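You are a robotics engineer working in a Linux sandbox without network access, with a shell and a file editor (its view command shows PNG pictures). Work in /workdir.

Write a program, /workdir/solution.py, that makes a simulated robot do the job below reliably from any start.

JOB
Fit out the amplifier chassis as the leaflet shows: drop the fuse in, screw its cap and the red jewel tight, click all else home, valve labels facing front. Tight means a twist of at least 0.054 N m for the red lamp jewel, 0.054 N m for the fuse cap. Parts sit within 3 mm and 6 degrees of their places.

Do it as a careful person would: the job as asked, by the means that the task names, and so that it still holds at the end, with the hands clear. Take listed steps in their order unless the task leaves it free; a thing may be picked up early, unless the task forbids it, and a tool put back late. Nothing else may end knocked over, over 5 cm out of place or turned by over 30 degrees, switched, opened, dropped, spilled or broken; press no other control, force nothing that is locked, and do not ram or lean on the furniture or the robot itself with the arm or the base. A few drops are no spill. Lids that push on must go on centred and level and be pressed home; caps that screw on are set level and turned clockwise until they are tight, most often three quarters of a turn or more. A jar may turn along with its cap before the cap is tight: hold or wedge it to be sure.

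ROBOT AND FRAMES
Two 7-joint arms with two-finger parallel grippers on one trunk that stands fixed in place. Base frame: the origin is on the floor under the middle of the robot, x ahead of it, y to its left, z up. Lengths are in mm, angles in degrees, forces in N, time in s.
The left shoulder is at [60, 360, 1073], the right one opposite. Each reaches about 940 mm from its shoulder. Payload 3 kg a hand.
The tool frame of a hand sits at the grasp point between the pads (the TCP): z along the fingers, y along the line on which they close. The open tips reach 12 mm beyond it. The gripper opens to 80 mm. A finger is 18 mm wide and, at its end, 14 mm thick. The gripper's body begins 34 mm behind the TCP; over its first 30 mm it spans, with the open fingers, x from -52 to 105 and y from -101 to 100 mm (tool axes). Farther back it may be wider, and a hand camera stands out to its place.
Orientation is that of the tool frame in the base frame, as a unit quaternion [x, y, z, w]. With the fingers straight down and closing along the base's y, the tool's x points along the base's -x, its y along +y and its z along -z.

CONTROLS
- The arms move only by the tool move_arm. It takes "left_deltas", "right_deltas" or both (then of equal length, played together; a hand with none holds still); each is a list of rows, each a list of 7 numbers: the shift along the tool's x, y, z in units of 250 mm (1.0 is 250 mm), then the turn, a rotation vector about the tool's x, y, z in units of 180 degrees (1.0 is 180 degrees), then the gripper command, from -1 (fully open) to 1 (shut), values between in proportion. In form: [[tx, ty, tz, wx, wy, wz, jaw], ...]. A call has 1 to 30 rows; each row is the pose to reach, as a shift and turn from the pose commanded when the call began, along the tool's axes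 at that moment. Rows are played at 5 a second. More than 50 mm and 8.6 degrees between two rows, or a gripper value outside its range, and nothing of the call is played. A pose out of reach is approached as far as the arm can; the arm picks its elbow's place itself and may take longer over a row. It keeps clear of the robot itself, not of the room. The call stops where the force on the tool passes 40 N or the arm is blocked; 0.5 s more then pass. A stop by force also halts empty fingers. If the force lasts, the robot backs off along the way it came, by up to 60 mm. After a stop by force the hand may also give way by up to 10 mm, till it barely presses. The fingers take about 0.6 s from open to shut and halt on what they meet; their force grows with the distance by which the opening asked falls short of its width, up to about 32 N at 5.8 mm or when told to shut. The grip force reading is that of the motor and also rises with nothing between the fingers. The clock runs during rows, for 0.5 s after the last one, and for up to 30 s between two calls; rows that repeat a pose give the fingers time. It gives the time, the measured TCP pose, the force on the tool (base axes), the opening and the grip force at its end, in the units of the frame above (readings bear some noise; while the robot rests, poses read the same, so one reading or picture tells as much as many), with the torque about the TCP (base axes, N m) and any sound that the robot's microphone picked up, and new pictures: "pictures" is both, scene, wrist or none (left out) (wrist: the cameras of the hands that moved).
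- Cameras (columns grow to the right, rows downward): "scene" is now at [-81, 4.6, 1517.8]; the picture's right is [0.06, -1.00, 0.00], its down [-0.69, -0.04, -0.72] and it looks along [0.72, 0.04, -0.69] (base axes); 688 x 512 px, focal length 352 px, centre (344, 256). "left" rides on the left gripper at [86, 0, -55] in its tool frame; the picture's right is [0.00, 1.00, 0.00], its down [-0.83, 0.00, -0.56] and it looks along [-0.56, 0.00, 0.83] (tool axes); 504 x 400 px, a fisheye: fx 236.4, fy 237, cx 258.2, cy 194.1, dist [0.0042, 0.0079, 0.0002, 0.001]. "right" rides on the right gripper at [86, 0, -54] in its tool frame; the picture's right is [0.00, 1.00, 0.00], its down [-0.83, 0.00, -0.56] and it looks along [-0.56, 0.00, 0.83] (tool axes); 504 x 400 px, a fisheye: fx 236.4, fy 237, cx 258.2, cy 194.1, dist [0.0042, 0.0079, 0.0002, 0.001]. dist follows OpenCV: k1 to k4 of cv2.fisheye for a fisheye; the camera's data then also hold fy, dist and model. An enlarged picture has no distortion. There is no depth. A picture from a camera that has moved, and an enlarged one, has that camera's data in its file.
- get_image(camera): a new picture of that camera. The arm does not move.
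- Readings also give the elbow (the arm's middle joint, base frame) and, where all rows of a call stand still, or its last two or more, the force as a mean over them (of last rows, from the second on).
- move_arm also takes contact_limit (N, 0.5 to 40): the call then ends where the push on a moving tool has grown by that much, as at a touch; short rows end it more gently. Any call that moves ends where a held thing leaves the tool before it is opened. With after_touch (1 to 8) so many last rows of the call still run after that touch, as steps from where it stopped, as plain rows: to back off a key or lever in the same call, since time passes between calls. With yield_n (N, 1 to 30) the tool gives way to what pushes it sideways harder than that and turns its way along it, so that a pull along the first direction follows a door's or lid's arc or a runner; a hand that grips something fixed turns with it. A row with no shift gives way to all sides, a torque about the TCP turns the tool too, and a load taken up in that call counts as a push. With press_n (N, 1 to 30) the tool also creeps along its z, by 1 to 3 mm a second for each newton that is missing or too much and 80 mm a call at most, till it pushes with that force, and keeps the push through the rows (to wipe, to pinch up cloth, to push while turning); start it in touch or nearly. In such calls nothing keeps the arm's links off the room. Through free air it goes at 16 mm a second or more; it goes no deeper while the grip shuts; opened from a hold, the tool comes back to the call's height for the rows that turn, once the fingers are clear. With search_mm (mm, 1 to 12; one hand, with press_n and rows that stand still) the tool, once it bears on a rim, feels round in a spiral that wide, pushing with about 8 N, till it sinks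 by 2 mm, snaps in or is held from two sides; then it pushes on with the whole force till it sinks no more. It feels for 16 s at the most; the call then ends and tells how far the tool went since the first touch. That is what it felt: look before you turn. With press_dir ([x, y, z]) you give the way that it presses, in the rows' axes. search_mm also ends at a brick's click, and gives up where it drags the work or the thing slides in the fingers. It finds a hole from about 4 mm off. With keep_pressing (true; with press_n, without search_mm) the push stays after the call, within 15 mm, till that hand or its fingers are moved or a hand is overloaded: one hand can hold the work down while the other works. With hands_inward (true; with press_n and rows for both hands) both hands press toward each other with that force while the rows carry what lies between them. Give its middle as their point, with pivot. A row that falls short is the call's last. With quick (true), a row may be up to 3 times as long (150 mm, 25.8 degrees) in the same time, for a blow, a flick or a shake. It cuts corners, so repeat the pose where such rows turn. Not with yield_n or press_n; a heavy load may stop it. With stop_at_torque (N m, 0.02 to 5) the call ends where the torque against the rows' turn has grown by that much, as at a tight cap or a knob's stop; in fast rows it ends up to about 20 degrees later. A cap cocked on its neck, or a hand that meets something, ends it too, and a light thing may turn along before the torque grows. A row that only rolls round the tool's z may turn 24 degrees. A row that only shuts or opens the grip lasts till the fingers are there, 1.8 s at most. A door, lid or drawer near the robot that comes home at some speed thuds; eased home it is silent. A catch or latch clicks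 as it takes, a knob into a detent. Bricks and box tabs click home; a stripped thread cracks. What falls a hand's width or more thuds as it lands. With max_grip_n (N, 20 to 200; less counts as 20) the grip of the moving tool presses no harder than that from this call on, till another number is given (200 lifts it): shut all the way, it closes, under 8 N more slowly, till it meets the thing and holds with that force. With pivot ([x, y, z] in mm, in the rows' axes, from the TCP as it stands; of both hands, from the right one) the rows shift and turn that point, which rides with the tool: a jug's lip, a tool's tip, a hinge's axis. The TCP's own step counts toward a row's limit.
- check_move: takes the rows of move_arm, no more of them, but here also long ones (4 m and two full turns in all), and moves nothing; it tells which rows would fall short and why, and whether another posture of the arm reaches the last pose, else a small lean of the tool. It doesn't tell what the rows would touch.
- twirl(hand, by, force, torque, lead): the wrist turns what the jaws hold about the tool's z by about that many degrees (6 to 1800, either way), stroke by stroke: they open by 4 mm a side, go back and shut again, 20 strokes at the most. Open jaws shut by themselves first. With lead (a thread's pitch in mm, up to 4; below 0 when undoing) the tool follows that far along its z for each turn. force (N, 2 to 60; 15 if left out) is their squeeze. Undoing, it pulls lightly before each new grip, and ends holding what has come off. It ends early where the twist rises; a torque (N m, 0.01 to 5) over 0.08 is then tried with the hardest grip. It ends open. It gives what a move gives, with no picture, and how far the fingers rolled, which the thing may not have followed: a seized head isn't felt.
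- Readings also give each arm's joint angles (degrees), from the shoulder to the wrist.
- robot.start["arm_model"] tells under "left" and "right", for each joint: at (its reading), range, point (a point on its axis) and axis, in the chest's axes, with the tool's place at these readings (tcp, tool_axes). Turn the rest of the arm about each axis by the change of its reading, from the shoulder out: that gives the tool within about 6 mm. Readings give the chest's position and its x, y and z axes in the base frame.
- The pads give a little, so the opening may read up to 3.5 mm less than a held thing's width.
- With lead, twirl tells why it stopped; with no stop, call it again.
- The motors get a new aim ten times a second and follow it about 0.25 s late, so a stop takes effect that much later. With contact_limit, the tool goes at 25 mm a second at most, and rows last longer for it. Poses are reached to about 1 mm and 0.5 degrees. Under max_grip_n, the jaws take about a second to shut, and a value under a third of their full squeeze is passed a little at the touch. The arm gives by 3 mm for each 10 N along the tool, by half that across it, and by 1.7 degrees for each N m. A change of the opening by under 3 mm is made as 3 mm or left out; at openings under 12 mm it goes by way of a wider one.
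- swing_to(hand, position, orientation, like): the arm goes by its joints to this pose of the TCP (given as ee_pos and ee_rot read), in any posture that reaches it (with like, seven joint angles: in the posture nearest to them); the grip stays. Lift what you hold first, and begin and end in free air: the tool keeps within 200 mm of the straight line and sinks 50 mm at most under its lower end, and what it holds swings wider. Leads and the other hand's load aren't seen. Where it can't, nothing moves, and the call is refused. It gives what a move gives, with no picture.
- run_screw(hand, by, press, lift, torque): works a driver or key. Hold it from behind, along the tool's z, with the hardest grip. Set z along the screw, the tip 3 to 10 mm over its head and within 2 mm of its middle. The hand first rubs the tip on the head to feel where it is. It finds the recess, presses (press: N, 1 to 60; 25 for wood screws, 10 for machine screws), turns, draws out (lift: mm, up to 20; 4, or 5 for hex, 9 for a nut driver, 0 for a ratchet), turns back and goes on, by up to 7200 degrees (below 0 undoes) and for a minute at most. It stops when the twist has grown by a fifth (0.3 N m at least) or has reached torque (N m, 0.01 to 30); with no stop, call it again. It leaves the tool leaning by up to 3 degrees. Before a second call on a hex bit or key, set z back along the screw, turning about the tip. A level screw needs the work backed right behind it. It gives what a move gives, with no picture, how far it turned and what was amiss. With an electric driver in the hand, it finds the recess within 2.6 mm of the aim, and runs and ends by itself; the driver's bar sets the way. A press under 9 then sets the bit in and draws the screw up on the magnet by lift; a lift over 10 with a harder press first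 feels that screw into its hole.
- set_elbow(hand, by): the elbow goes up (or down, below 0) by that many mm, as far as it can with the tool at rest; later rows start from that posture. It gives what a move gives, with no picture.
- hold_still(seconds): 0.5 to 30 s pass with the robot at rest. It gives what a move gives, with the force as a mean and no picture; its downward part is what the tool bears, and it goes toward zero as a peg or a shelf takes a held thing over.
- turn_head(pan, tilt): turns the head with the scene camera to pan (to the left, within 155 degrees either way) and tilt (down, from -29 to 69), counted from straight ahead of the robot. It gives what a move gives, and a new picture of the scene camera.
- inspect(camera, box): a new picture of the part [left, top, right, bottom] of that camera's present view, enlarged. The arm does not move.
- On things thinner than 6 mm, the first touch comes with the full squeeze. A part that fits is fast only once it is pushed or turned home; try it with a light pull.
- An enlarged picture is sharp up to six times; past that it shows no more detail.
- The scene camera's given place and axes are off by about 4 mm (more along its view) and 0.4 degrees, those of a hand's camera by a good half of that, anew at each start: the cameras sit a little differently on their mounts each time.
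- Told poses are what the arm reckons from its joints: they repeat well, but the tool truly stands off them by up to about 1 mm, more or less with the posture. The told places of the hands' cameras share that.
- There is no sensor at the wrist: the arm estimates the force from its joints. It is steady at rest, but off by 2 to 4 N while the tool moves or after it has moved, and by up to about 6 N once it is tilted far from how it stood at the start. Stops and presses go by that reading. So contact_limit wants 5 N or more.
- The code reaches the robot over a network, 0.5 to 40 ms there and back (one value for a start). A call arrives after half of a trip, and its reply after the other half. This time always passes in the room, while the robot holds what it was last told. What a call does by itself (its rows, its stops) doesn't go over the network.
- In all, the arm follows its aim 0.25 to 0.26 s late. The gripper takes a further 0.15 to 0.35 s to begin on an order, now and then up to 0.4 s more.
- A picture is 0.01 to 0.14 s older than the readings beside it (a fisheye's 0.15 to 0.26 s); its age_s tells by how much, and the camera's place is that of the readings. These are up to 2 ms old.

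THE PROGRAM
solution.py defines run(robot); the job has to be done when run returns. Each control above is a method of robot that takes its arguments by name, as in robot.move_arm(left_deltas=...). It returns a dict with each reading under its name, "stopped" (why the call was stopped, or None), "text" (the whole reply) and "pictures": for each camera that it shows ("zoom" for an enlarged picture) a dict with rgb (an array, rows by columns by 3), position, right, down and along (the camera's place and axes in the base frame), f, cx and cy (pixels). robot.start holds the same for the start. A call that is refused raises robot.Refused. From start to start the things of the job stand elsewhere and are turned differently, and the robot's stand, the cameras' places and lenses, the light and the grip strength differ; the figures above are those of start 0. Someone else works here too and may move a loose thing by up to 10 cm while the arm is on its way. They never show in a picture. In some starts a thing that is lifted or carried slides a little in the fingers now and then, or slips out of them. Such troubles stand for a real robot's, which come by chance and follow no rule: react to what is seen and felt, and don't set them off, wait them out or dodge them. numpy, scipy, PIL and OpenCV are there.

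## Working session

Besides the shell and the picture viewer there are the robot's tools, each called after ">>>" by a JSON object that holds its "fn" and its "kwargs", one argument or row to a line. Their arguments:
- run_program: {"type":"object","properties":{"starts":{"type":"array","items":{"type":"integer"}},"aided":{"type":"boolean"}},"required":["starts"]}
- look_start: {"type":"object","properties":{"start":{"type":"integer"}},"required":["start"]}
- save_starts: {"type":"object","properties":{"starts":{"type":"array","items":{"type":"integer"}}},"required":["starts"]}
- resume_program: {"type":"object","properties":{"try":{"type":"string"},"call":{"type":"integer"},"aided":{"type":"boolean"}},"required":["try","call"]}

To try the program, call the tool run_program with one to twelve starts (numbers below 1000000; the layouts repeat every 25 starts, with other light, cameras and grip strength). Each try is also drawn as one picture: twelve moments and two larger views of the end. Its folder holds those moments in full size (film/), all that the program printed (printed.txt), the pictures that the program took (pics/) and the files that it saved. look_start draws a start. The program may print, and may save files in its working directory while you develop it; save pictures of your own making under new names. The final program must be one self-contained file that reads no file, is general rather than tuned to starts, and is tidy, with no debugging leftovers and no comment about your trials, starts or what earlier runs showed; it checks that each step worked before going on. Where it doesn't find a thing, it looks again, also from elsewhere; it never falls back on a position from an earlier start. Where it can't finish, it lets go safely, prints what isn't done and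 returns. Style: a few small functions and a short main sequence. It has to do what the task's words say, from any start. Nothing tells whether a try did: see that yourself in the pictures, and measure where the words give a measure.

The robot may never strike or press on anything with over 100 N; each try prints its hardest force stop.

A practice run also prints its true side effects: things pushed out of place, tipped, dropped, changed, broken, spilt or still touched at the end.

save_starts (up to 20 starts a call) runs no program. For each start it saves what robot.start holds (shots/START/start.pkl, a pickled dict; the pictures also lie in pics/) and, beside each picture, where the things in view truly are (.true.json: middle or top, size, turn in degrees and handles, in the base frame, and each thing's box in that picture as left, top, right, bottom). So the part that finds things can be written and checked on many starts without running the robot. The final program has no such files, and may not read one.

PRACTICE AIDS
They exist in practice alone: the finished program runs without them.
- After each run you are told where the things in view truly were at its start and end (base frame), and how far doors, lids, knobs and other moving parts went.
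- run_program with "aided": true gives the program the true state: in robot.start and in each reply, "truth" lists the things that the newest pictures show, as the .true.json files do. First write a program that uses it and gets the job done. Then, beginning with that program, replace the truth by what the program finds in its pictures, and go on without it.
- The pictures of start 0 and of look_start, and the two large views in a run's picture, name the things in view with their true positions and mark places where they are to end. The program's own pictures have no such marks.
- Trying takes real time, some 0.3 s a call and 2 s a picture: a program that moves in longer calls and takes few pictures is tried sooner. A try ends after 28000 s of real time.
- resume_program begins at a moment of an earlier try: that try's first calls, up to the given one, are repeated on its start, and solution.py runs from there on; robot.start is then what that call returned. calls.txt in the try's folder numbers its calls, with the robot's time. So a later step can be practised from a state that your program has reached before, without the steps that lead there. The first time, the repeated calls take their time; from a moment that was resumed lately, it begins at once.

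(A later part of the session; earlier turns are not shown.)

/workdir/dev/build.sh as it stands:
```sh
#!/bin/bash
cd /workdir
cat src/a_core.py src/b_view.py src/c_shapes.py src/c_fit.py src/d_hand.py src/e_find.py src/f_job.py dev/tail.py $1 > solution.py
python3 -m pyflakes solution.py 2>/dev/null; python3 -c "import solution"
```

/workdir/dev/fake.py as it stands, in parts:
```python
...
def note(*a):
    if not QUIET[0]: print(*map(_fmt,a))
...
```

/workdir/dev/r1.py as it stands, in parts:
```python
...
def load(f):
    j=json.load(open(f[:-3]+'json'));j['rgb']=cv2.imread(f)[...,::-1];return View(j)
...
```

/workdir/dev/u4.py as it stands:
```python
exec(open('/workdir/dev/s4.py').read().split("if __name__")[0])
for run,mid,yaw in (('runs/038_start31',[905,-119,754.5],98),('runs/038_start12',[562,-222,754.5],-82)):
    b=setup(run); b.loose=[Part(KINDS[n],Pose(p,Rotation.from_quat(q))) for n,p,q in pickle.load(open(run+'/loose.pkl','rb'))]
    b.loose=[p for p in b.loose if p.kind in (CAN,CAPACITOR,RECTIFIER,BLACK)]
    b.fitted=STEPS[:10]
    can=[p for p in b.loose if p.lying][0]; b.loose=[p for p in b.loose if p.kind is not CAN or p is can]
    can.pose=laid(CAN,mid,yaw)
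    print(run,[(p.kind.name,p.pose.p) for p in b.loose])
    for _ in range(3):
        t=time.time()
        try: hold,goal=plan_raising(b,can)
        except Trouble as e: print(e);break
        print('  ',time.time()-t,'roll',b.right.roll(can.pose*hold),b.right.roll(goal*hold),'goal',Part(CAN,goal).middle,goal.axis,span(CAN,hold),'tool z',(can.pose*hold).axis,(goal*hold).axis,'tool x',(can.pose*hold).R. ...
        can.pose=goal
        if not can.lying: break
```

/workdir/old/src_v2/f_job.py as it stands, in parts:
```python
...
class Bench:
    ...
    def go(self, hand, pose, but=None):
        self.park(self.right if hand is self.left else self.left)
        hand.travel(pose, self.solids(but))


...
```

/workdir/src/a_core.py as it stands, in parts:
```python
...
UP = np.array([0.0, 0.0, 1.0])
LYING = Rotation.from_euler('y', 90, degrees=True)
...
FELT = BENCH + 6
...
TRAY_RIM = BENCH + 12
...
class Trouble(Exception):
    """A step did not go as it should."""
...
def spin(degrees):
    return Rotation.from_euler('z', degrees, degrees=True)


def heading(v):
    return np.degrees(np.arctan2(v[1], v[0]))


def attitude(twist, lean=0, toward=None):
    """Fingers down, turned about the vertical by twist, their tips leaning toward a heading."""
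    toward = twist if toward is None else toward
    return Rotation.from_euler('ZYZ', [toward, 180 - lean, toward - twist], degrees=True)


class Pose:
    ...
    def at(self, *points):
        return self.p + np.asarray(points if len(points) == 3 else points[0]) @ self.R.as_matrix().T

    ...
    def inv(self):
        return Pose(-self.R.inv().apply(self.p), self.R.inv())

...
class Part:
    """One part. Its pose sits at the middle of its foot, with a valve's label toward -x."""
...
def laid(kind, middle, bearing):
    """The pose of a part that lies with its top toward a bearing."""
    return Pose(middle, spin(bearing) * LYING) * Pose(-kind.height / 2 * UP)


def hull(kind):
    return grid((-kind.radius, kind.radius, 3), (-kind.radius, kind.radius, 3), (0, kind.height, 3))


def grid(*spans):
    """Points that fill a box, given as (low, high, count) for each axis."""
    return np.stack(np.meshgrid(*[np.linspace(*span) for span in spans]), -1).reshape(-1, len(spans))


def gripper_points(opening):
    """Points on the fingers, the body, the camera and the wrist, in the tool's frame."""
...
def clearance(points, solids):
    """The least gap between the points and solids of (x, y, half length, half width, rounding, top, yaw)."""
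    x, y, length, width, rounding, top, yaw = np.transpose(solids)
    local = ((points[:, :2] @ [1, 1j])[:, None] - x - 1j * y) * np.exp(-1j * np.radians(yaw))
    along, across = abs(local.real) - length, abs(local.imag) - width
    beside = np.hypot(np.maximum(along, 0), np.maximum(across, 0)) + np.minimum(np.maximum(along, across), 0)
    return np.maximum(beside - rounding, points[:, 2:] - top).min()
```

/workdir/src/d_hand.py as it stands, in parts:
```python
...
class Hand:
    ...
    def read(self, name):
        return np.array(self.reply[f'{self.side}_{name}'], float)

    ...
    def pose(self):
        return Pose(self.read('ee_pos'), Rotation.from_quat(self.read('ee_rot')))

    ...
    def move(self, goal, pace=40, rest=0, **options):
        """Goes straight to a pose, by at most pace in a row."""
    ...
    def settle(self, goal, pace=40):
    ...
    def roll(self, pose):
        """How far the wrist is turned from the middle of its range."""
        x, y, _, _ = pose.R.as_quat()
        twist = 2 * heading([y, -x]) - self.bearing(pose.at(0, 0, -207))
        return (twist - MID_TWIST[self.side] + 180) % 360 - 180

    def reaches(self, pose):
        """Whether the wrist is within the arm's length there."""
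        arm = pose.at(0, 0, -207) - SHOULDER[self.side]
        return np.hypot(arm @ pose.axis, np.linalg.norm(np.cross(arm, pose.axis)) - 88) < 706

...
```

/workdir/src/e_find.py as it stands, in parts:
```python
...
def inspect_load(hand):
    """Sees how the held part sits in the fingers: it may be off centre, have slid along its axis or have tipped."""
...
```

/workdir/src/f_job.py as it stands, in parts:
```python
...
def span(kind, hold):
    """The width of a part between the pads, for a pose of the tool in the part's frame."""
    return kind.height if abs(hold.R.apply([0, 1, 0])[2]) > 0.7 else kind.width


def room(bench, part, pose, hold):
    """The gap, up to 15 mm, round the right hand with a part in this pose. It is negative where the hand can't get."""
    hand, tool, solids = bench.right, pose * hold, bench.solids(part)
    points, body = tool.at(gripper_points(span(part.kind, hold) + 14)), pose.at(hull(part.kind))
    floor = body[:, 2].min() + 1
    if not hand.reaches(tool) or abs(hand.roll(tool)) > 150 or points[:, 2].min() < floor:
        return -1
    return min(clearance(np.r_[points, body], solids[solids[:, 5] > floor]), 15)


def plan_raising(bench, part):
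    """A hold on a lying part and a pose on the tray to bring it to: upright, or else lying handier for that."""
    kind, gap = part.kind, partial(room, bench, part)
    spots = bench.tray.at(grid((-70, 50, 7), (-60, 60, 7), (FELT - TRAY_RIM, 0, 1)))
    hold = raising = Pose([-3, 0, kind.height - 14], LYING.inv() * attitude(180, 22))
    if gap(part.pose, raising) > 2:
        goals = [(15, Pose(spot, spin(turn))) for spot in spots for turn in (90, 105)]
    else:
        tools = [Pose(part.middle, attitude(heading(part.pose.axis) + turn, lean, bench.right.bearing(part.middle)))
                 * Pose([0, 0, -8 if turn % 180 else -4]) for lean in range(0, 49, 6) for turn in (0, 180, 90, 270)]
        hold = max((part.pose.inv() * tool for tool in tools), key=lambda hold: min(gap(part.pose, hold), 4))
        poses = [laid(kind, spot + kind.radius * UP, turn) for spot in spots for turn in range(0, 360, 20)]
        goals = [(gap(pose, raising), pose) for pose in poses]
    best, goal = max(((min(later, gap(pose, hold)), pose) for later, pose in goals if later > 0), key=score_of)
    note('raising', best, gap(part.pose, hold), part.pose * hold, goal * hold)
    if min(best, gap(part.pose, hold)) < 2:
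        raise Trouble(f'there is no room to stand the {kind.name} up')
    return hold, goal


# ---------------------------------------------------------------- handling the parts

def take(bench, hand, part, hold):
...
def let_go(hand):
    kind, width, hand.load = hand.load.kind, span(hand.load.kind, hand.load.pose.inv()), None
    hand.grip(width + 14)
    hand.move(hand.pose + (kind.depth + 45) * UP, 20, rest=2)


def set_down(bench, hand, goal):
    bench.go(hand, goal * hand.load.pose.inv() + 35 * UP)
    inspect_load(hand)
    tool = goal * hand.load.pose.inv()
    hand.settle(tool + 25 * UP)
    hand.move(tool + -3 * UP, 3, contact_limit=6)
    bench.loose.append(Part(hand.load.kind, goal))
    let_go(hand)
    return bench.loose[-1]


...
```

```bash
cd /workdir; export OMP_NUM_THREADS=1; python3 - <<'E'
s=open('src/f_job.py').read()
old=s[s.index('def room('):s.index('# ---------------------------------------------------------------- handling the parts')]
new='''def room(bench, part, pose, hold):
    """The gap, up to 15 mm, round the right hand with a part in this pose. It is negative where the hand can't get."""
    hand, tool, solids = bench.right, pose * hold, bench.solids(part)
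    points, floor = tool.at(gripper_points(span(part.kind, hold) + 14)), bench.floor(part.kind, pose.p) + 1
    if not hand.reaches(tool) or abs(hand.roll(tool)) > 150 or points[:, 2].min() < floor:
        return -1
    if pose is not part.pose:
        points = np.r_[points, pose.at(hull(part.kind))]
    return min(clearance(points, solids[solids[:, 5] > floor]), 15)


def plan_raising(bench, part):
    """A hold on a lying part and a pose on the tray to bring it to: upright, or else lying handier for that."""
    kind, gap = part.kind, partial(room, bench, part)
    spots = bench.tray.at(grid((-70, 50, 7), (-60, 60, 7), (FELT - TRAY_RIM, 0, 1)))
    hold = raising = Pose([-3, 0, kind.height - 14], LYING.inv() * attitude(180, 22))
    if gap(part.pose, raising) > 2:
        goals = [(15, Pose(spot, spin(turn))) for spot in spots for turn in (90, 105)]
    else:
        holds = [Pose(kind.height / 2 * UP, LYING.inv() * attitude(turn, lean)) * Pose([0, 0, -back])
                 for lean in sorted(range(-48, 49, 3), key=abs) for back in (2, 5, 9) for turn in (0, 180, 90, 270)]
        hold = max(holds, key=lambda hold: min(gap(part.pose, hold), 4))
        poses = [laid(kind, spot + kind.radius * UP, turn) for spot in spots for turn in range(0, 360, 30)]
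        goals = [(gap(pose, raising), pose * Pose(R=spin(-heading(hold.axis)))) for pose in poses]
    best, goal = max(((min(later, gap(pose, hold)), pose) for later, pose in goals), key=score_of)
    note('raising', best, gap(part.pose, hold), part.pose * hold, goal * hold)
    if min(best, gap(part.pose, hold)) < 2:
        raise Trouble(f'there is no room to stand the {kind.name} up')
    return hold, goal


'''
s=s.replace(old,new)
s=s.replace('''    bench.go(hand, goal * hand.load.pose.inv() + 35 * UP)
    inspect_load(hand)
    tool = goal * hand.load.pose.inv()
    hand.settle(tool + 25 * UP)
    hand.move(tool + -3 * UP, 3, contact_limit=6)
    bench.loose.append(Part(hand.load.kind, goal))
    let_go(hand)
    return bench.loose[-1]
''','''    part = Part(hand.load.kind, goal)
    bench.go(hand, goal * hand.load.pose.inv() + 35 * UP)
    if not part.lying:
        inspect_load(hand)
    tool = goal * hand.load.pose.inv()
    hand.settle(tool + 25 * UP)
    hand.move(tool + -3 * UP, 3, contact_limit=6)
    bench.loose.append(part)
    let_go(hand)
    return part
''')
open('src/f_job.py','w').write(s)
E
python3 dev/u4.py; sed -i 's/b.loose=\[p for p in b.loose if p.kind is not CAN or p is can\]/pass/' dev/u4.py; python3 dev/u4.py
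```

```text
runs/038_start31 [('black based valve', array([733.2, 626.1, 748. ])), ('rectifier valve', array([731.9, 501.3, 748. ])), ('blue smoothing capacitor', array([ 762.9, -153.7,  746. ])), ('black based valve', array([732.6, 563.6, 748. ])), ('blue smoothing capacitor', array([763.3, -74.3, 746. ])), ('screening can', array([ 909.2, -148.7,  754.5]))]
raising 12.29 9.91 [899.4 -119.8 761.5][8 141 -180] [639 -73.6 769.5][-60 180 0]
   2.190279960632324 roll 125.63973161293097 -131.31928094265618 goal [639.  -73.6 760.5] [-0.9 -0.5  0. ] 60 tool z [ 0.6  0.1 -0.8] [ 0.  0. -1.] tool x [0.8 0.1 0.6] [-0.5  0.9  0. ]
raising 12.29 5.01 [638.7 -73.2 762.4][-60 165 0] [639 -73.6 762.5][-60 180 0]
   2.2581589221954346 roll -136.12220887252238 -131.31928094265618 goal [639.  -73.6 760.5] [-0.9 -0.5  0. ] 60 tool z [ 0.1 -0.2 -1. ] [ 0. -0. -1.] tool x [-0.5  0.8 -0.3] [-0.5  0.9 -0. ]
raising 12.29 5.01 [638.7 -73.2 762.4][-60 165 0] [639 -73.6 762.5][-60 180 0]
   2.236072540283203 roll -136.12220887252238 -131.31928094265618 goal [639.  -73.6 760.5] [-0.9 -0.5  0. ] 60 tool z [ 0.1 -0.2 -1. ] [ 0.  0. -1.] tool x [-0.5  0.8 -0.3] [-0.5  0.9  0. ]
runs/038_start12 [('blue smoothing capacitor', array([ 768.7, -169.1,  746. ])), ('blue smoothing capacitor', array([766.6, -88.7, 746. ])), ('black based valve', array([739.4, 634.6, 748. ])), ('rectifier valve', array([730.9, 508.5, 748. ])), ('black based valve', array([735.7, 571.2, 748. ])), ('screening can', array([ 557.8, -192.3,  754.5]))]
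raising 12.30 9.59 [562 -222 756.5][8 180 0] [640.4 -111.6 762.5][-150 180 0]
   2.5680408477783203 roll -52.3709455928072 141.8289429001038 goal [ 640.4 -111.6  760.5] [-0.5  0.9  0. ] 60 tool z [ 0.  0. -1.] [-0. -0. -1.] tool x [-1.  -0.1 -0. ] [ 0.9  0.5 -0. ]
raising 15 14.69 [632.4 -97.7 763.5][-60 158 0] [619.8 -95.2 792][90 112 -180]
   0.1713254451751709 roll -136.68878769772687 -142.41974196437837 goal [619.8 -92.2 776. ] [0. 0. 1.] 29 tool z [ 0.2 -0.3 -0.9] [ 0.   0.9 -0.4] tool x [-0.5  0.8 -0.4] [0.  0.4 0.9]
runs/038_start31 [('screening can', array([696.8, -50.8, 746. ])), ('screening can', array([ 696.2, -177.6,  746. ])), ('black based valve', array([733.2, 626.1, 748. ])), ('rectifier valve', array([731.9, 501.3, 748. ])), ('blue smoothing capacitor', array([ 762.9, -153.7,  746. ])), ('black based valve', array([732.6, 563.6, 748. ])), ('blue smoothing capacitor', array([763.3, -74.3, 746. ])), ('screening can', array([ 909.2, -148.7,  754.5]))]
raising 5.75 9.91 [899.4 -119.8 761.5][8 141 -180] [638.9 -93.6 769.5][0 180 0]
   2.57218074798584 roll 125.63973161293097 -69.70873128202408 goal [638.9 -93.6 760.5] [-0. -1.  0.] 60 tool z [ 0.6  0.1 -0.8] [ 0. -0. -1.] tool x [0.8 0.1 0.6] [-1.  0. -0.]
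raising 8.00 5.97 [633.3 -93.6 767.5][-0 141 180] [638.9 -113.6 769.5][90 180 0]
   2.627107620239258 roll 103.9805316256469 21.94477667746696 goal [ 638.9 -113.6  760.5] [-1.  0.  0.] 60 tool z [ 0.6 -0.  -0.8] [ 0.  0. -1.] tool x [ 0.8 -0.   0.6] [-0. -1.  0.]
raising 10.90 14.45 [622.9 -113.6 763.5][0 158 -0] [619 -56.6 792][90 112 -180]
   0.18626189231872559 roll -71.91425499091639 -146.27977757476486 goal [619.  -53.6 776. ] [0. 0. 1.] 29 tool z [ 0.4 -0.  -0.9] [ 0.   0.9 -0.4] tool x [-0.9  0.  -0.4] [0.  0.4 0.9]
runs/038_start12 [('screening can', array([698.9, -66.6, 746. ])), ('screening can', array([ 700.4, -130.8,  746. ])), ('blue smoothing capacitor', array([ 768.7, -169.1,  746. ])), ('blue smoothing capacitor', array([766.6, -88.7, 746. ])), ('black based valve', array([739.4, 634.6, 748. ])), ('rectifier valve', array([730.9, 508.5, 748. ])), ('black based valve', array([735.7, 571.2, 748. ])), ('screening can', array([ 557.8, -192.3,  754.5]))]
raising 0.36 9.59 [562 -222 756.5][8 180 0] [620.4 -112.2 762.5][-30 180 0]
there is no room to stand the screening can up
```

```bash
cd /workdir; export OMP_NUM_THREADS=1; sed -i 's/for spot in spots for turn in range(0, 360, 30)\]/for spot in spots for turn in range(-30, -181, -30)]/' src/f_job.py
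sed -i 's/        can.pose=goal$/        can.pose=laid(CAN,Part(CAN,goal).middle,heading(goal.axis)) if Part(CAN,goal).lying else goal/' dev/u4.py
sed -i 's/\[0\]; pass/[0]; b.loose=[p for p in b.loose if p.kind is not CAN or p is can]/' dev/u4.py; python3 dev/u4.py; dev/build.sh
```

```text
runs/038_start31 [('black based valve', array([733.2, 626.1, 748. ])), ('rectifier valve', array([731.9, 501.3, 748. ])), ('blue smoothing capacitor', array([ 762.9, -153.7,  746. ])), ('black based valve', array([732.6, 563.6, 748. ])), ('blue smoothing capacitor', array([763.3, -74.3, 746. ])), ('screening can', array([ 909.2, -148.7,  754.5]))]
raising 12.29 9.91 [899.4 -119.8 761.5][8 141 -180] [639 -73.6 769.5][-60 180 0]
   1.452850341796875 roll 125.63973161293097 -131.31928094265618 goal [639.  -73.6 760.5] [-0.9 -0.5  0. ] 60 tool z [ 0.6  0.1 -0.8] [ 0. -0. -1.] tool x [0.8 0.1 0.6] [-0.5  0.9 -0. ]
raising 15 15 [625.1 -81.6 763.5][30 158 0] [618.9 -96.6 792][90 112 -180]
   0.17727208137512207 roll -40.69664075320577 -142.2892949300808 goal [618.9 -93.6 776. ] [0. 0. 1.] 29 tool z [ 0.3  0.2 -0.9] [ 0.   0.9 -0.4] tool x [-0.8 -0.5 -0.4] [0.  0.4 0.9]
runs/038_start12 [('blue smoothing capacitor', array([ 768.7, -169.1,  746. ])), ('blue smoothing capacitor', array([766.6, -88.7, 746. ])), ('black based valve', array([739.4, 634.6, 748. ])), ('rectifier valve', array([730.9, 508.5, 748. ])), ('black based valve', array([735.7, 571.2, 748. ])), ('screening can', array([ 557.8, -192.3,  754.5]))]
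raising 11.86 9.59 [562 -222 756.5][8 180 0] [639.8 -91.6 762.5][-60 180 0]
   1.700958013534546 roll -52.3709455928072 -129.83922993202953 goal [639.8 -91.6 760.5] [-0.9 -0.5  0. ] 60 tool z [ 0.  0. -1.] [ 0.  0. -1.] tool x [-1.  -0.1 -0. ] [-0.5  0.9  0. ]
raising 15 15 [625.9 -99.6 763.5][30 158 0] [619.8 -95.2 792][90 112 -180]
   0.1837000846862793 roll -38.95591013138838 -142.41974196437837 goal [619.8 -92.2 776. ] [0. 0. 1.] 29 tool z [ 0.3  0.2 -0.9] [ 0.   0.9 -0.4] tool x [-0.8 -0.5 -0.4] [0.  0.4 0.9]
```

>>> {"fn": "run_program", "kwargs": {
  "starts": [6,12,31,37,0,24],
  "aided": true
}}

```text
start 6: the program ran to its end; ended at 1383 s after 840 calls; force stops 0; side effects: none; picture: runs/039_start6/film.png
truly, at the start (base frame, mm): small valve middle [646.0, 627.0, 776.0], turned -90.0 degrees; small valve middle [646.0, 565.0, 776.0], turned -90.0 degrees; small valve middle [646.0, 503.0, 776.0], turned -90.0 degrees; black based valve middle [731.0, 626.0, 802.0], turned -90.0 degrees; black based valve middle [731.0, 564.0, 802.0], turned -90.0 degrees; rectifier valve middle [731.0, 502.0, 808.0], turned -90.0 degrees; screening can middle [698.0, -51.0, 776.0], turned -90.0 degrees; screening can middle [905.0, -119.0, 755.0], turned 98.0 degrees; screening can middle [698.0, -179.0, 776.0], turned -90.0 degrees; blue smoothing capacitor middle [765.0, -75.0, 777.0], turned -90.0 degrees; blue smoothing capacitor middle [765.0, -155.0, 777.0], turned -90.0 degrees; amplifier knob middle [605.0, -47.0, 754.0], turned -90.0 degrees; amplifier knob middle [650.0, -93.0, 754.0], turned -90.0 degrees; red lamp jewel middle [602.0, -119.0, 758.0], turned -90.0 degrees; fuse cap middle [650.0, -145.0, 758.0], turned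 -90.0 degrees; chassis parts tray middle [690.0, -115.0, 749.0], turned -90.0 degrees
truly, at the end (base frame, mm): small valve middle [801.0, 386.0, 824.0], turned -92.0 degrees; small valve middle [802.0, 321.0, 824.0], turned -90.0 degrees; small valve middle [803.0, 256.0, 824.0], turned -92.0 degrees; black based valve middle [876.0, 301.0, 850.0], turned -90.0 degrees; black based valve middle [877.0, 229.0, 850.0], turned -90.0 degrees; rectifier valve middle [878.0, 153.0, 857.0], turned -89.0 degrees; screening can middle [802.0, 256.0, 827.0], turned -135.0 degrees; screening can middle [801.0, 386.0, 827.0], turned -107.0 degrees; screening can middle [802.0, 321.0, 827.0], turned -74.0 degrees; blue smoothing capacitor middle [803.0, 178.0, 827.0], turned -138.0 degrees; blue smoothing capacitor middle [800.0, 108.0, 827.0], turned -90.0 degrees; amplifier knob middle [742.0, 285.0, 806.0], turned -90.0 degrees; amplifier knob middle [741.0, 352.0, 806.0], turned -89.0 degrees; red lamp jewel middle [741.0, 132.0, 810.0], turned -89.0 degrees; fuse cap middle [749.0, 49.0, 819.0], turned -90.0 degrees; hand microphone middle [434.0, 669.0, 774.0], turned 94.0 degrees
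Trouble: the screening can is not where it was

start 12: the program ran to its end; ended at 1944 s after 1163 calls; force stops 3, the hardest at 40 N; side effects: none; picture: runs/039_start12/film.png
truly, at the start (base frame, mm): small valve middle [647.0, 632.0, 776.0], turned -93.0 degrees; small valve middle [644.0, 570.0, 776.0], turned -93.0 degrees; small valve middle [641.0, 508.0, 776.0], turned -93.0 degrees; black based valve middle [732.0, 628.0, 802.0], turned -93.0 degrees; black based valve middle [729.0, 566.0, 802.0], turned -93.0 degrees; rectifier valve middle [726.0, 504.0, 808.0], turned -93.0 degrees; screening can middle [701.0, -65.0, 776.0], turned -88.0 degrees; screening can middle [703.0, -129.0, 776.0], turned -88.0 degrees; screening can middle [562.0, -222.0, 755.0], turned -82.0 degrees; blue smoothing capacitor middle [769.0, -87.0, 777.0], turned -88.0 degrees; blue smoothing capacitor middle [772.0, -167.0, 777.0], turned -88.0 degrees; amplifier knob middle [555.0, -85.0, 748.0], turned 25.0 degrees; amplifier knob middle [654.0, -109.0, 754.0], turned -88.0 degrees; red lamp jewel middle [607.0, -137.0, 758.0], turned -88.0 degrees; fuse cap middle [656.0, -161.0, 758.0], turned -88.0 degrees; chassis parts tray middle [695.0, -130.0, 749.0], turned -88.0 degrees
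truly, at the end (base frame, mm): small valve middle [807.0, 390.0, 824.0], turned -91.0 degrees; small valve middle [808.0, 325.0, 824.0], turned -89.0 degrees; small valve middle [808.0, 260.0, 824.0], turned -88.0 degrees; black based valve middle [882.0, 305.0, 850.0], turned -90.0 degrees; black based valve middle [883.0, 233.0, 850.0], turned -90.0 degrees; rectifier valve middle [883.0, 157.0, 856.0], turned -88.0 degrees; screening can middle [808.0, 260.0, 827.0], turned -87.0 degrees; screening can middle [808.0, 325.0, 827.0], turned -87.0 degrees; screening can middle [553.0, -170.0, 755.0], turned -172.0 degrees; blue smoothing capacitor middle [809.0, 182.0, 827.0], turned -72.0 degrees; blue smoothing capacitor middle [806.0, 112.0, 827.0], turned -83.0 degrees; amplifier knob middle [748.0, 290.0, 806.0], turned 26.0 degrees; amplifier knob middle [748.0, 357.0, 806.0], turned -87.0 degrees; red lamp jewel middle [746.0, 137.0, 810.0], turned -87.0 degrees; fuse cap middle [754.0, 54.0, 819.0], turned -85.0 degrees; hand microphone middle [434.0, 669.0, 774.0], turned 94.0 degrees
Trouble: the fingers missed the screening can
Trouble: the fingers missed the screening can
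Trouble: the fingers missed the screening can
Trouble: the blue smoothing capacitor is not where it was
Trouble: the screening can is not where it was
Trouble: the screening can is not where it was
Trouble: the fingers missed the screening can
Not done: the screening can at (-12, 168)

start 31: the program ran to its end; ended at 1346 s after 782 calls; force stops 0; side effects: none; picture: runs/039_start31/film.png
truly, at the start (base frame, mm): small valve middle [646.0, 627.0, 776.0], turned -90.0 degrees; small valve middle [646.0, 565.0, 776.0], turned -90.0 degrees; small valve middle [646.0, 503.0, 776.0], turned -90.0 degrees; black based valve middle [731.0, 626.0, 802.0], turned -90.0 degrees; black based valve middle [731.0, 564.0, 802.0], turned -90.0 degrees; rectifier valve middle [731.0, 502.0, 808.0], turned -90.0 degrees; screening can middle [698.0, -51.0, 776.0], turned -90.0 degrees; screening can middle [905.0, -119.0, 755.0], turned 98.0 degrees; screening can middle [698.0, -179.0, 776.0], turned -90.0 degrees; blue smoothing capacitor middle [765.0, -75.0, 777.0], turned -90.0 degrees; blue smoothing capacitor middle [765.0, -155.0, 777.0], turned -90.0 degrees; amplifier knob middle [605.0, -47.0, 754.0], turned -90.0 degrees; amplifier knob middle [650.0, -93.0, 754.0], turned -90.0 degrees; red lamp jewel middle [602.0, -119.0, 758.0], turned -90.0 degrees; fuse cap middle [650.0, -145.0, 758.0], turned -90.0 degrees; chassis parts tray middle [690.0, -115.0, 749.0], turned -90.0 degrees
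truly, at the end (base frame, mm): small valve middle [957.0, 133.0, 750.0], turned 68.0 degrees; small valve middle [802.0, 316.0, 824.0], turned -89.0 degrees; small valve middle [801.0, 251.0, 824.0], turned -90.0 degrees; black based valve middle [876.0, 294.0, 850.0], turned -91.0 degrees; black based valve middle [875.0, 222.0, 850.0], turned -91.0 degrees; rectifier valve middle [874.0, 146.0, 856.0], turned -90.0 degrees; screening can middle [801.0, 251.0, 827.0], turned -76.0 degrees; screening can middle [905.0, -119.0, 755.0], turned 98.0 degrees; screening can middle [802.0, 316.0, 827.0], turned -76.0 degrees; blue smoothing capacitor middle [800.0, 173.0, 827.0], turned -123.0 degrees; blue smoothing capacitor middle [796.0, 103.0, 827.0], turned -91.0 degrees; amplifier knob middle [741.0, 282.0, 806.0], turned -90.0 degrees; amplifier knob middle [742.0, 349.0, 806.0], turned -90.0 degrees; red lamp jewel middle [737.0, 129.0, 810.0], turned -85.0 degrees; fuse cap middle [743.0, 46.0, 819.0], turned -84.0 degrees; hand microphone middle [434.0, 669.0, 774.0], turned 94.0 degrees
Trouble: the small valve has left its seat
Trouble: the small valve is out of reach
Trouble: the small valve is out of reach
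Trouble: the small valve is out of reach
Trouble: the small valve is out of reach
Trouble: the small valve is out of reach
Not done: the small valve at (-12, 168)
Not done: the screening can at (-12, 168)

start 37: the program ran to its end; ended at 1693 s after 1020 calls; force stops 0; side effects: none; picture: runs/039_start37/film.png
truly, at the start (base frame, mm): small valve middle [647.0, 632.0, 776.0], turned -93.0 degrees; small valve middle [644.0, 570.0, 776.0], turned -93.0 degrees; small valve middle [641.0, 508.0, 776.0], turned -93.0 degrees; black based valve middle [732.0, 628.0, 802.0], turned -93.0 degrees; black based valve middle [729.0, 566.0, 802.0], turned -93.0 degrees; rectifier valve middle [726.0, 504.0, 808.0], turned -93.0 degrees; screening can middle [701.0, -65.0, 776.0], turned -88.0 degrees; screening can middle [703.0, -129.0, 776.0], turned -88.0 degrees; screening can middle [562.0, -222.0, 755.0], turned -82.0 degrees; blue smoothing capacitor middle [769.0, -87.0, 777.0], turned -88.0 degrees; blue smoothing capacitor middle [772.0, -167.0, 777.0], turned -88.0 degrees; amplifier knob middle [555.0, -85.0, 748.0], turned 25.0 degrees; amplifier knob middle [655.0, -109.0, 754.0], turned -88.0 degrees; red lamp jewel middle [608.0, -137.0, 758.0], turned -88.0 degrees; fuse cap middle [657.0, -161.0, 758.0], turned -88.0 degrees; chassis parts tray middle [695.0, -129.0, 749.0], turned -88.0 degrees
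truly, at the end (base frame, mm): small valve middle [811.0, 389.0, 824.0], turned -94.0 degrees; small valve middle [811.0, 324.0, 824.0], turned -90.0 degrees; small valve middle [809.0, 259.0, 824.0], turned -90.0 degrees; black based valve middle [884.0, 302.0, 850.0], turned -92.0 degrees; black based valve middle [883.0, 230.0, 850.0], turned -91.0 degrees; rectifier valve middle [882.0, 154.0, 856.0], turned -90.0 degrees; screening can middle [809.0, 259.0, 827.0], turned -89.0 degrees; screening can middle [810.0, 324.0, 827.0], turned -74.0 degrees; screening can middle [738.0, -202.0, 776.0], turned -64.0 degrees; blue smoothing capacitor middle [808.0, 181.0, 827.0], turned -88.0 degrees; blue smoothing capacitor middle [803.0, 111.0, 827.0], turned -88.0 degrees; amplifier knob middle [750.0, 290.0, 806.0], turned 24.0 degrees; amplifier knob middle [751.0, 357.0, 806.0], turned -89.0 degrees; red lamp jewel middle [745.0, 137.0, 810.0], turned -85.0 degrees; fuse cap middle [750.0, 54.0, 819.0], turned -86.0 degrees; hand microphone middle [433.0, 670.0, 774.0], turned 94.0 degrees
Trouble: the fingers missed the screening can
Trouble: the fingers missed the screening can
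Trouble: no screening can is to be seen
Trouble: something is in the way of the right hand
Trouble: no screening can is to be seen
Trouble: the screening can is not where it was
Trouble: the screening can is not where it was
Not done: the screening can at (-12, 168)

start 0: the program ran to its end; ended at 1465 s after 920 calls; force stops 3, the hardest at 40 N; side effects: none; picture: runs/039_start0/film.png
truly, at the start (base frame, mm): small valve middle [686.0, 626.0, 776.0], turned -91.0 degrees; small valve middle [685.0, 565.0, 776.0], turned -91.0 degrees; small valve middle [683.0, 503.0, 776.0], turned -91.0 degrees; black based valve middle [771.0, 625.0, 802.0], turned -91.0 degrees; black based valve middle [770.0, 563.0, 802.0], turned -91.0 degrees; rectifier valve middle [768.0, 501.0, 808.0], turned -91.0 degrees; screening can middle [748.0, -51.0, 776.0], turned -90.0 degrees; screening can middle [748.0, -115.0, 776.0], turned -90.0 degrees; screening can middle [748.0, -179.0, 776.0], turned -90.0 degrees; blue smoothing capacitor middle [815.0, -75.0, 777.0], turned -90.0 degrees; blue smoothing capacitor middle [815.0, -155.0, 777.0], turned -90.0 degrees; amplifier knob middle [796.0, -242.0, 748.0], turned 106.0 degrees; amplifier knob middle [700.0, -93.0, 754.0], turned -90.0 degrees; red lamp jewel middle [652.0, -119.0, 758.0], turned -90.0 degrees; fuse cap middle [700.0, -145.0, 758.0], turned -90.0 degrees; chassis parts tray middle [740.0, -115.0, 749.0], turned -90.0 degrees
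truly, at the end (base frame, mm): small valve middle [860.0, 389.0, 824.0], turned -90.0 degrees; small valve middle [860.0, 324.0, 824.0], turned -91.0 degrees; small valve middle [860.0, 259.0, 824.0], turned -92.0 degrees; black based valve middle [934.0, 303.0, 850.0], turned -92.0 degrees; black based valve middle [933.0, 231.0, 850.0], turned -91.0 degrees; rectifier valve middle [934.0, 155.0, 856.0], turned -90.0 degrees; screening can middle [859.0, 259.0, 827.0], turned -105.0 degrees; screening can middle [859.0, 324.0, 827.0], turned -90.0 degrees; screening can middle [860.0, 389.0, 827.0], turned -90.0 degrees; blue smoothing capacitor middle [859.0, 181.0, 827.0], turned -122.0 degrees; blue smoothing capacitor middle [855.0, 111.0, 827.0], turned -90.0 degrees; amplifier knob middle [799.0, 356.0, 806.0], turned 27.0 degrees; amplifier knob middle [799.0, 289.0, 806.0], turned -90.0 degrees; red lamp jewel middle [796.0, 136.0, 810.0], turned -90.0 degrees; fuse cap middle [803.0, 53.0, 819.0], turned -87.0 degrees; hand microphone middle [483.0, 670.0, 774.0], turned 94.0 degrees
Trouble: the red lamp jewel is not where it was

start 24: the program ran to its end; ended at 1671 s after 1032 calls; force stops 2, the hardest at 40 N; side effects: none; picture: runs/039_start24/film.png
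truly, at the start (base frame, mm): small valve middle [736.0, 610.0, 776.0], turned -87.0 degrees; small valve middle [739.0, 548.0, 776.0], turned -87.0 degrees; small valve middle [742.0, 486.0, 776.0], turned -87.0 degrees; black based valve middle [821.0, 614.0, 802.0], turned -87.0 degrees; black based valve middle [824.0, 552.0, 802.0], turned -87.0 degrees; rectifier valve middle [827.0, 490.0, 808.0], turned -87.0 degrees; screening can middle [805.0, -67.0, 776.0], turned -91.0 degrees; screening can middle [804.0, -131.0, 776.0], turned -91.0 degrees; screening can middle [803.0, -195.0, 776.0], turned -91.0 degrees; blue smoothing capacitor middle [871.0, -91.0, 777.0], turned -91.0 degrees; blue smoothing capacitor middle [871.0, -171.0, 777.0], turned -91.0 degrees; amplifier knob middle [646.0, -149.0, 748.0], turned 92.0 degrees; amplifier knob middle [756.0, -108.0, 754.0], turned -91.0 degrees; red lamp jewel middle [708.0, -134.0, 758.0], turned -91.0 degrees; fuse cap middle [756.0, -160.0, 758.0], turned -91.0 degrees; chassis parts tray middle [796.0, -131.0, 749.0], turned -91.0 degrees
truly, at the end (base frame, mm): small valve middle [911.0, 394.0, 824.0], turned -91.0 degrees; small valve middle [911.0, 329.0, 824.0], turned -90.0 degrees; small valve middle [911.0, 264.0, 824.0], turned -90.0 degrees; black based valve middle [985.0, 309.0, 850.0], turned -91.0 degrees; black based valve middle [986.0, 237.0, 850.0], turned -91.0 degrees; rectifier valve middle [986.0, 161.0, 856.0], turned -89.0 degrees; screening can middle [911.0, 264.0, 827.0], turned -137.0 degrees; screening can middle [911.0, 329.0, 827.0], turned -90.0 degrees; screening can middle [911.0, 394.0, 827.0], turned -91.0 degrees; blue smoothing capacitor middle [912.0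, 186.0, 827.0], turned -74.0 degrees; blue smoothing capacitor middle [908.0, 116.0, 827.0], turned -90.0 degrees; amplifier knob middle [851.0, 361.0, 806.0], turned 92.0 degrees; amplifier knob middle [851.0, 294.0, 806.0], turned -90.0 degrees; red lamp jewel middle [849.0, 141.0, 810.0], turned -90.0 degrees; fuse cap middle [856.0, 58.0, 819.0], turned -87.0 degrees; hand microphone middle [533.0, 670.0, 774.0], turned 94.0 degrees
```

```bash
cd /workdir; for s in 12 37; do echo == $s; awk '/raising/{f=1} f' runs/039_start$s/notes.txt | grep -v 'found \(black\|rect\|blue\)' | head -60 | cut -c1-210; done
```

```text
== 12
#495 raising 11.89 9.69 [562 -221.2 756.5][8.2 180 0] [640 -92.1 762.5][-60 180 0]
#500 grip screening can right [50.5] [-0.3 0.2 2.3]
#500 TROUBLE the fingers missed the screening can [449.8 600.5 1080.1] [562.2 -220.8 757.4]
#510 scene chassis 0.59 [736.8 222.2 795.5] -0.30 [735.5 223.9 795.5]
#511 tray 0.45 [691 -130.6 752] 1.60
#519    found screening can 1.87 [550.4 -178.6 754.5] -71.57 True (err [-4.6 -0.3 -0.5] 90 0.00)
#519 survey 6 ()
#522 located screening can 0.46 [4.7 0.6 0] 0.00 (err [0.2 0.3 -0.5] 90 0.00)
#522 raising 11.86 11.00 [559.2 -207.7 756.5][7.9 180 0] [639.9 -92 762.5][-60 180 0]
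#531 grip screening can right [50.3] [-1.1 -0.3 -0.1]
#531 TROUBLE the fingers missed the screening can [449.8 600 1080] [559.2 -207.7 756.3]
#541 scene chassis 0.59 [736.8 222 795.5] -0.30 [735.5 223.9 795.5]
#542 tray 0.46 [691.2 -130.6 752] 1.60
#550    found screening can 1.74 [547.9 -163 754.5] -71.57 True (err [-4.6 -0.8 -0.5] 90 0.00)
#550 survey 6 ()
#554 located screening can 0.47 [4.2 0.8 0] 0.00 (err [0.3 0.1 -0.5] 90 0.00)
#554 raising 11.86 6.43 [556.3 -191.9 756.5][7.9 180 0] [640.1 -92 762.5][-60 180 0]
#561 grip screening can right [50.3] [-1.2 1 2.6]
#561 TROUBLE the fingers missed the screening can [449.7 600.3 1079.9] [555.8 -191.9 757.3]
#571 scene chassis 0.59 [736.8 222 795.5] -0.30 [735.5 223.9 795.5]
#572 tray 0.46 [691.2 -130.6 752] 1.60
#621    found screening can 1.21 [532.7 -152.8 754.5] -56.31 True (err [-10.6 -2.9 -0.5] 90 0.00)
#621 survey 6 ()
#621 plan blue smoothing capacitor 33.87 left 16 -16 0
#629 located blue smoothing capacitor 0.72 [1.8 2 0] 0.00 (err [-0.5 0.1 0.8] 0 -0.00)
#635 grip blue smoothing capacitor left [34.9] [0.5 -0.6 -1]
#641 held  0.52 0.56 [0.6 -0.2 0] (err [-0 0.3 -0] 0 -0.00)
#642 seat 0.39 [-0.6 0.4 0]
#647 touch blue smoothing capacitor [0.7 -0.4 7.7] [3 -1.6 -3.3]
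#648    > move_arm heard: snap
#648 in blue smoothing capacitor True [1.1 -0.1 -0.6] [-6.8 0.9 29.3] [34.9]
#651 proud blue smoothing capacitor 0.53 [0 -0.2 0] (err [-0.4 -0.4 0.3] 0 -0.00)
#651 plan blue smoothing capacitor 16.00 right 8 0 0
#661 located blue smoothing capacitor 0.03 [-22.8 -17.9 0] 0.00 None
#661 TROUBLE the blue smoothing capacitor is not where it was [450 599.7 1079.3] [769.1 -169.3 859.6]
#671 scene chassis 0.59 [736.8 222 795.5] -0.30 [735.5 223.9 795.5]
#672 tray 0.47 [691.2 -130.6 752] 1.60
#713    found screening can 1.15 [844.7 -274.3 754.5] 7.13 True None
#713 survey 5 ()
#713 plan blue smoothing capacitor 16.00 left 8 0 0
#720 located blue smoothing capacitor 0.75 [2.8 1.8 0] 0.00 (err [-0.2 -0 0.8] 0 -0.00)
#725 grip blue smoothing capacitor left [34.2] [0.6 -1.9 -2.2]
#732 held  0.62 0.69 [0 -0.2 -0.2] (err [-0 -0 0.3] 0 -0.00)
#733 seat 0.34 [-0.4 0.6 0]
#736 touch blue smoothing capacitor [0.4 -0.4 7.2] [-0.8 -1.3 -2.9]
#737    > move_arm heard: snap
#737 in blue smoothing capacitor True [0.7 -0.5 -0.8] [-10.3 2.7 29.1] [34.8]
#740 proud blue smoothing capacitor 0.57 [0 -0.8 -0.2] (err [-0.6 0.2 0.1] 0 -0.00)
#740 plan rectifier valve 0.84 left 0 0 0
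#746 located rectifier valve 0.39 [-4.4 -4 0] 0.50 (err [0.7 -0.1 0.5] 0 -0.59)
#750 grip rectifier valve left [38.4] [0.4 -0.3 -0.3]
#758 held  0.42 0.42 [0 -0.2 -0.4] (err [0.2 0.7 -0.8] 0 -0.83)
#759 seat 0.48 [-0.4 0.8 0]
#764 touch rectifier valve [0.6 -0.3 8.9] [-0.7 -1.4 -0.1]
#765    > move_arm heard: snap
#765 in rectifier valve True [2.4 -0.7 -0.6] [-6.9 1 30] [38.3]
#768 proud rectifier valve 0.39 [0 -0.4 1.6] (err [-1 0.4 2.1] 1 -0.53)
#768 plan black based valve 9.60 left 0 -48 -48
#774 located black based valve 0.34 [-7 -4.6 0] 5.00 (err [-0.1 0 0.2] 0 1.33)
#779 grip black based valve left [30.2] [0.1 -1.2 -0.6]
== 37
#493 raising 11.74 15 [561.8 -221.4 756.5][7.9 180 0] [645.1 -92.1 762.5][-60 180 0]
#502 grip screening can right [50.7] [-1.2 2.3 4.7]
#502 TROUBLE the fingers missed the screening can [450.4 599.8 1080] [561.9 -221.1 757.2]
#512 scene chassis 0.62 [736.2 222 795.5] 0.50 [735.1 223.9 795.5]
#513 tray 0.45 [696.5 -130.4 752] 2.00
#521    found screening can 1.38 [561.8 -179.9 754.5] -71.57 True (err [3.4 -1.5 -0.5] 90 -0.00)
#521 survey 6 ()
#525 located screening can 0.44 [-3.6 2 0] 0.00 (err [-0.4 0.4 -0.5] 90 -0.00)
#525 raising 11.74 11.60 [562.6 -207.6 756.5][8.5 180 0] [645.1 -92.1 762.5][-60 180 0]
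#534 grip screening can right [50] [-0.3 1.4 3.3]
#534 TROUBLE the fingers missed the screening can [450.1 599.8 1079.9] [562.5 -206.7 757]
#543 scene chassis 0.62 [736.2 222 795.5] 0.50 [735.1 223.9 795.5]
#544 tray 0.44 [696.7 -130.4 752] 2.10
#595 survey 5 (screening can)
#595 TROUBLE no screening can is to be seen [727.7 643.8 1016] [450.1 -400.6 1080.1]
#603 scene chassis 0.61 [736.2 222 795.5] 0.50 [735.1 223.9 795.5]
#604 tray 0.44 [696.7 -130.4 752] 2.10
#648 survey 5 (screening can)
#648 plan blue smoothing capacitor 49.22 left 24 0 0
#656 located blue smoothing capacitor 0.67 [-3.4 1.8 0] 0.00 (err [-0.9 1.2 0.8] 0 -0.00)
#662 grip blue smoothing capacitor left [35] [-1.4 0.5 -0.7]
#670 held  0.59 0.64 [-0 -0.4 -0.2] (err [-0.6 1.2 -0] 0 -0.00)
#671 seat 0.39 [-1.2 1.2 0]
#674 touch blue smoothing capacitor [0.6 0.4 6] [-0.3 2.4 -4.5]
#675    > move_arm heard: snap
#675 in blue smoothing capacitor True [0.9 0.5 -0.7] [-6.2 4.5 28.9] [35]
#678 proud blue smoothing capacitor 0.39 [-0 0.2 -0.4] (err [-1.7 1.1 -0.2] 0 -0.00)
#678 plan blue smoothing capacitor 16.00 right 8 0 0
#689 located blue smoothing capacitor 0.72 [-3.8 2 0] 0.00 (err [-0.6 0 0.8] 0 -0.00)
#691 TROUBLE something is in the way of the right hand [450 600.7 1080] [775.3 -167.1 847.3]
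#701 scene chassis 0.61 [736.2 222 795.5] 0.50 [735.3 223.7 795.5]
#702 tray 0.45 [696.9 -130.4 752] 2.10
#719    > move_arm heard: thud
#749 survey 4 (screening can)
#749 plan blue smoothing capacitor 16.00 right 8 0 0
#758 located blue smoothing capacitor 0.71 [-3.8 1.8 0] 0.00 (err [-0.5 -0 0.8] 0 -0.00)
#764 grip blue smoothing capacitor right [35] [-1.5 0.8 0.8]
#772 held  0.53 0.61 [0.2 0 -0] (err [-0.9 -0.1 0.5] 0 -0.00)
#773 seat 0.33 [0 0.4 0]
#777 touch blue smoothing capacitor [0.5 0.4 7.9] [-1.1 2.5 -0.7]
#778    > move_arm heard: snap
#778 in blue smoothing capacitor True [0.6 0.3 -1] [-14.1 -8.1 30.5] [35]
#781 proud blue smoothing capacitor 0.55 [-0 0.4 -0.4] (err [-0.3 -0.6 -0.2] 0 -0.00)
#781 plan rectifier valve 3.18 left 0 0 0
#791 located rectifier valve 0.37 [1.6 0.9 0] -1.25 (err [0.5 0.5 0.5] 0 -0.98)
#797 grip rectifier valve left [38] [-0.2 1.1 -0.8]
#805 held  0.39 0.40 [-0.2 -0 -0.8] (err [-0.1 -0.2 -0.7] 1 -1.51)
#806 seat 0.49 [0.2 1.6 0]
#809 touch rectifier valve [0.4 -0.2 9.9] [-1.7 2.6 -1.9]
#810    > move_arm heard: snap
#810 in rectifier valve True [2 -0.6 -1.2] [-8.3 3.5 29.4] [38]
#813 proud rectifier valve 0.39 [0 0.2 2] (err [-1.2 0.6 2.5] 1 -0.88)
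#813 plan black based valve 9.60 left 0 -48 -48
#818 located black based valve 0.37 [0.5 1.5 0] 1.50 (err [-0.7 0.8 0.2] 0 0.86)
#824 grip black based valve left [30.2] [-1.1 1.8 -0.7]
#830 held  0.47 0.47 [-0.3 -0.1 -0.4] (err [-0.9 0.1 -0.4] 0 -0.52)
#831 seat 0.44 [0.2 1.8 0]
#836 touch black based valve [0.2 -0.5 9.6] [-0.8 3.8 1.7]
#837    > move_arm heard: snap
#837 in black based valve True [1.3 -1 -1.6] [-10.5 2.9 29.1] [30.2]
```

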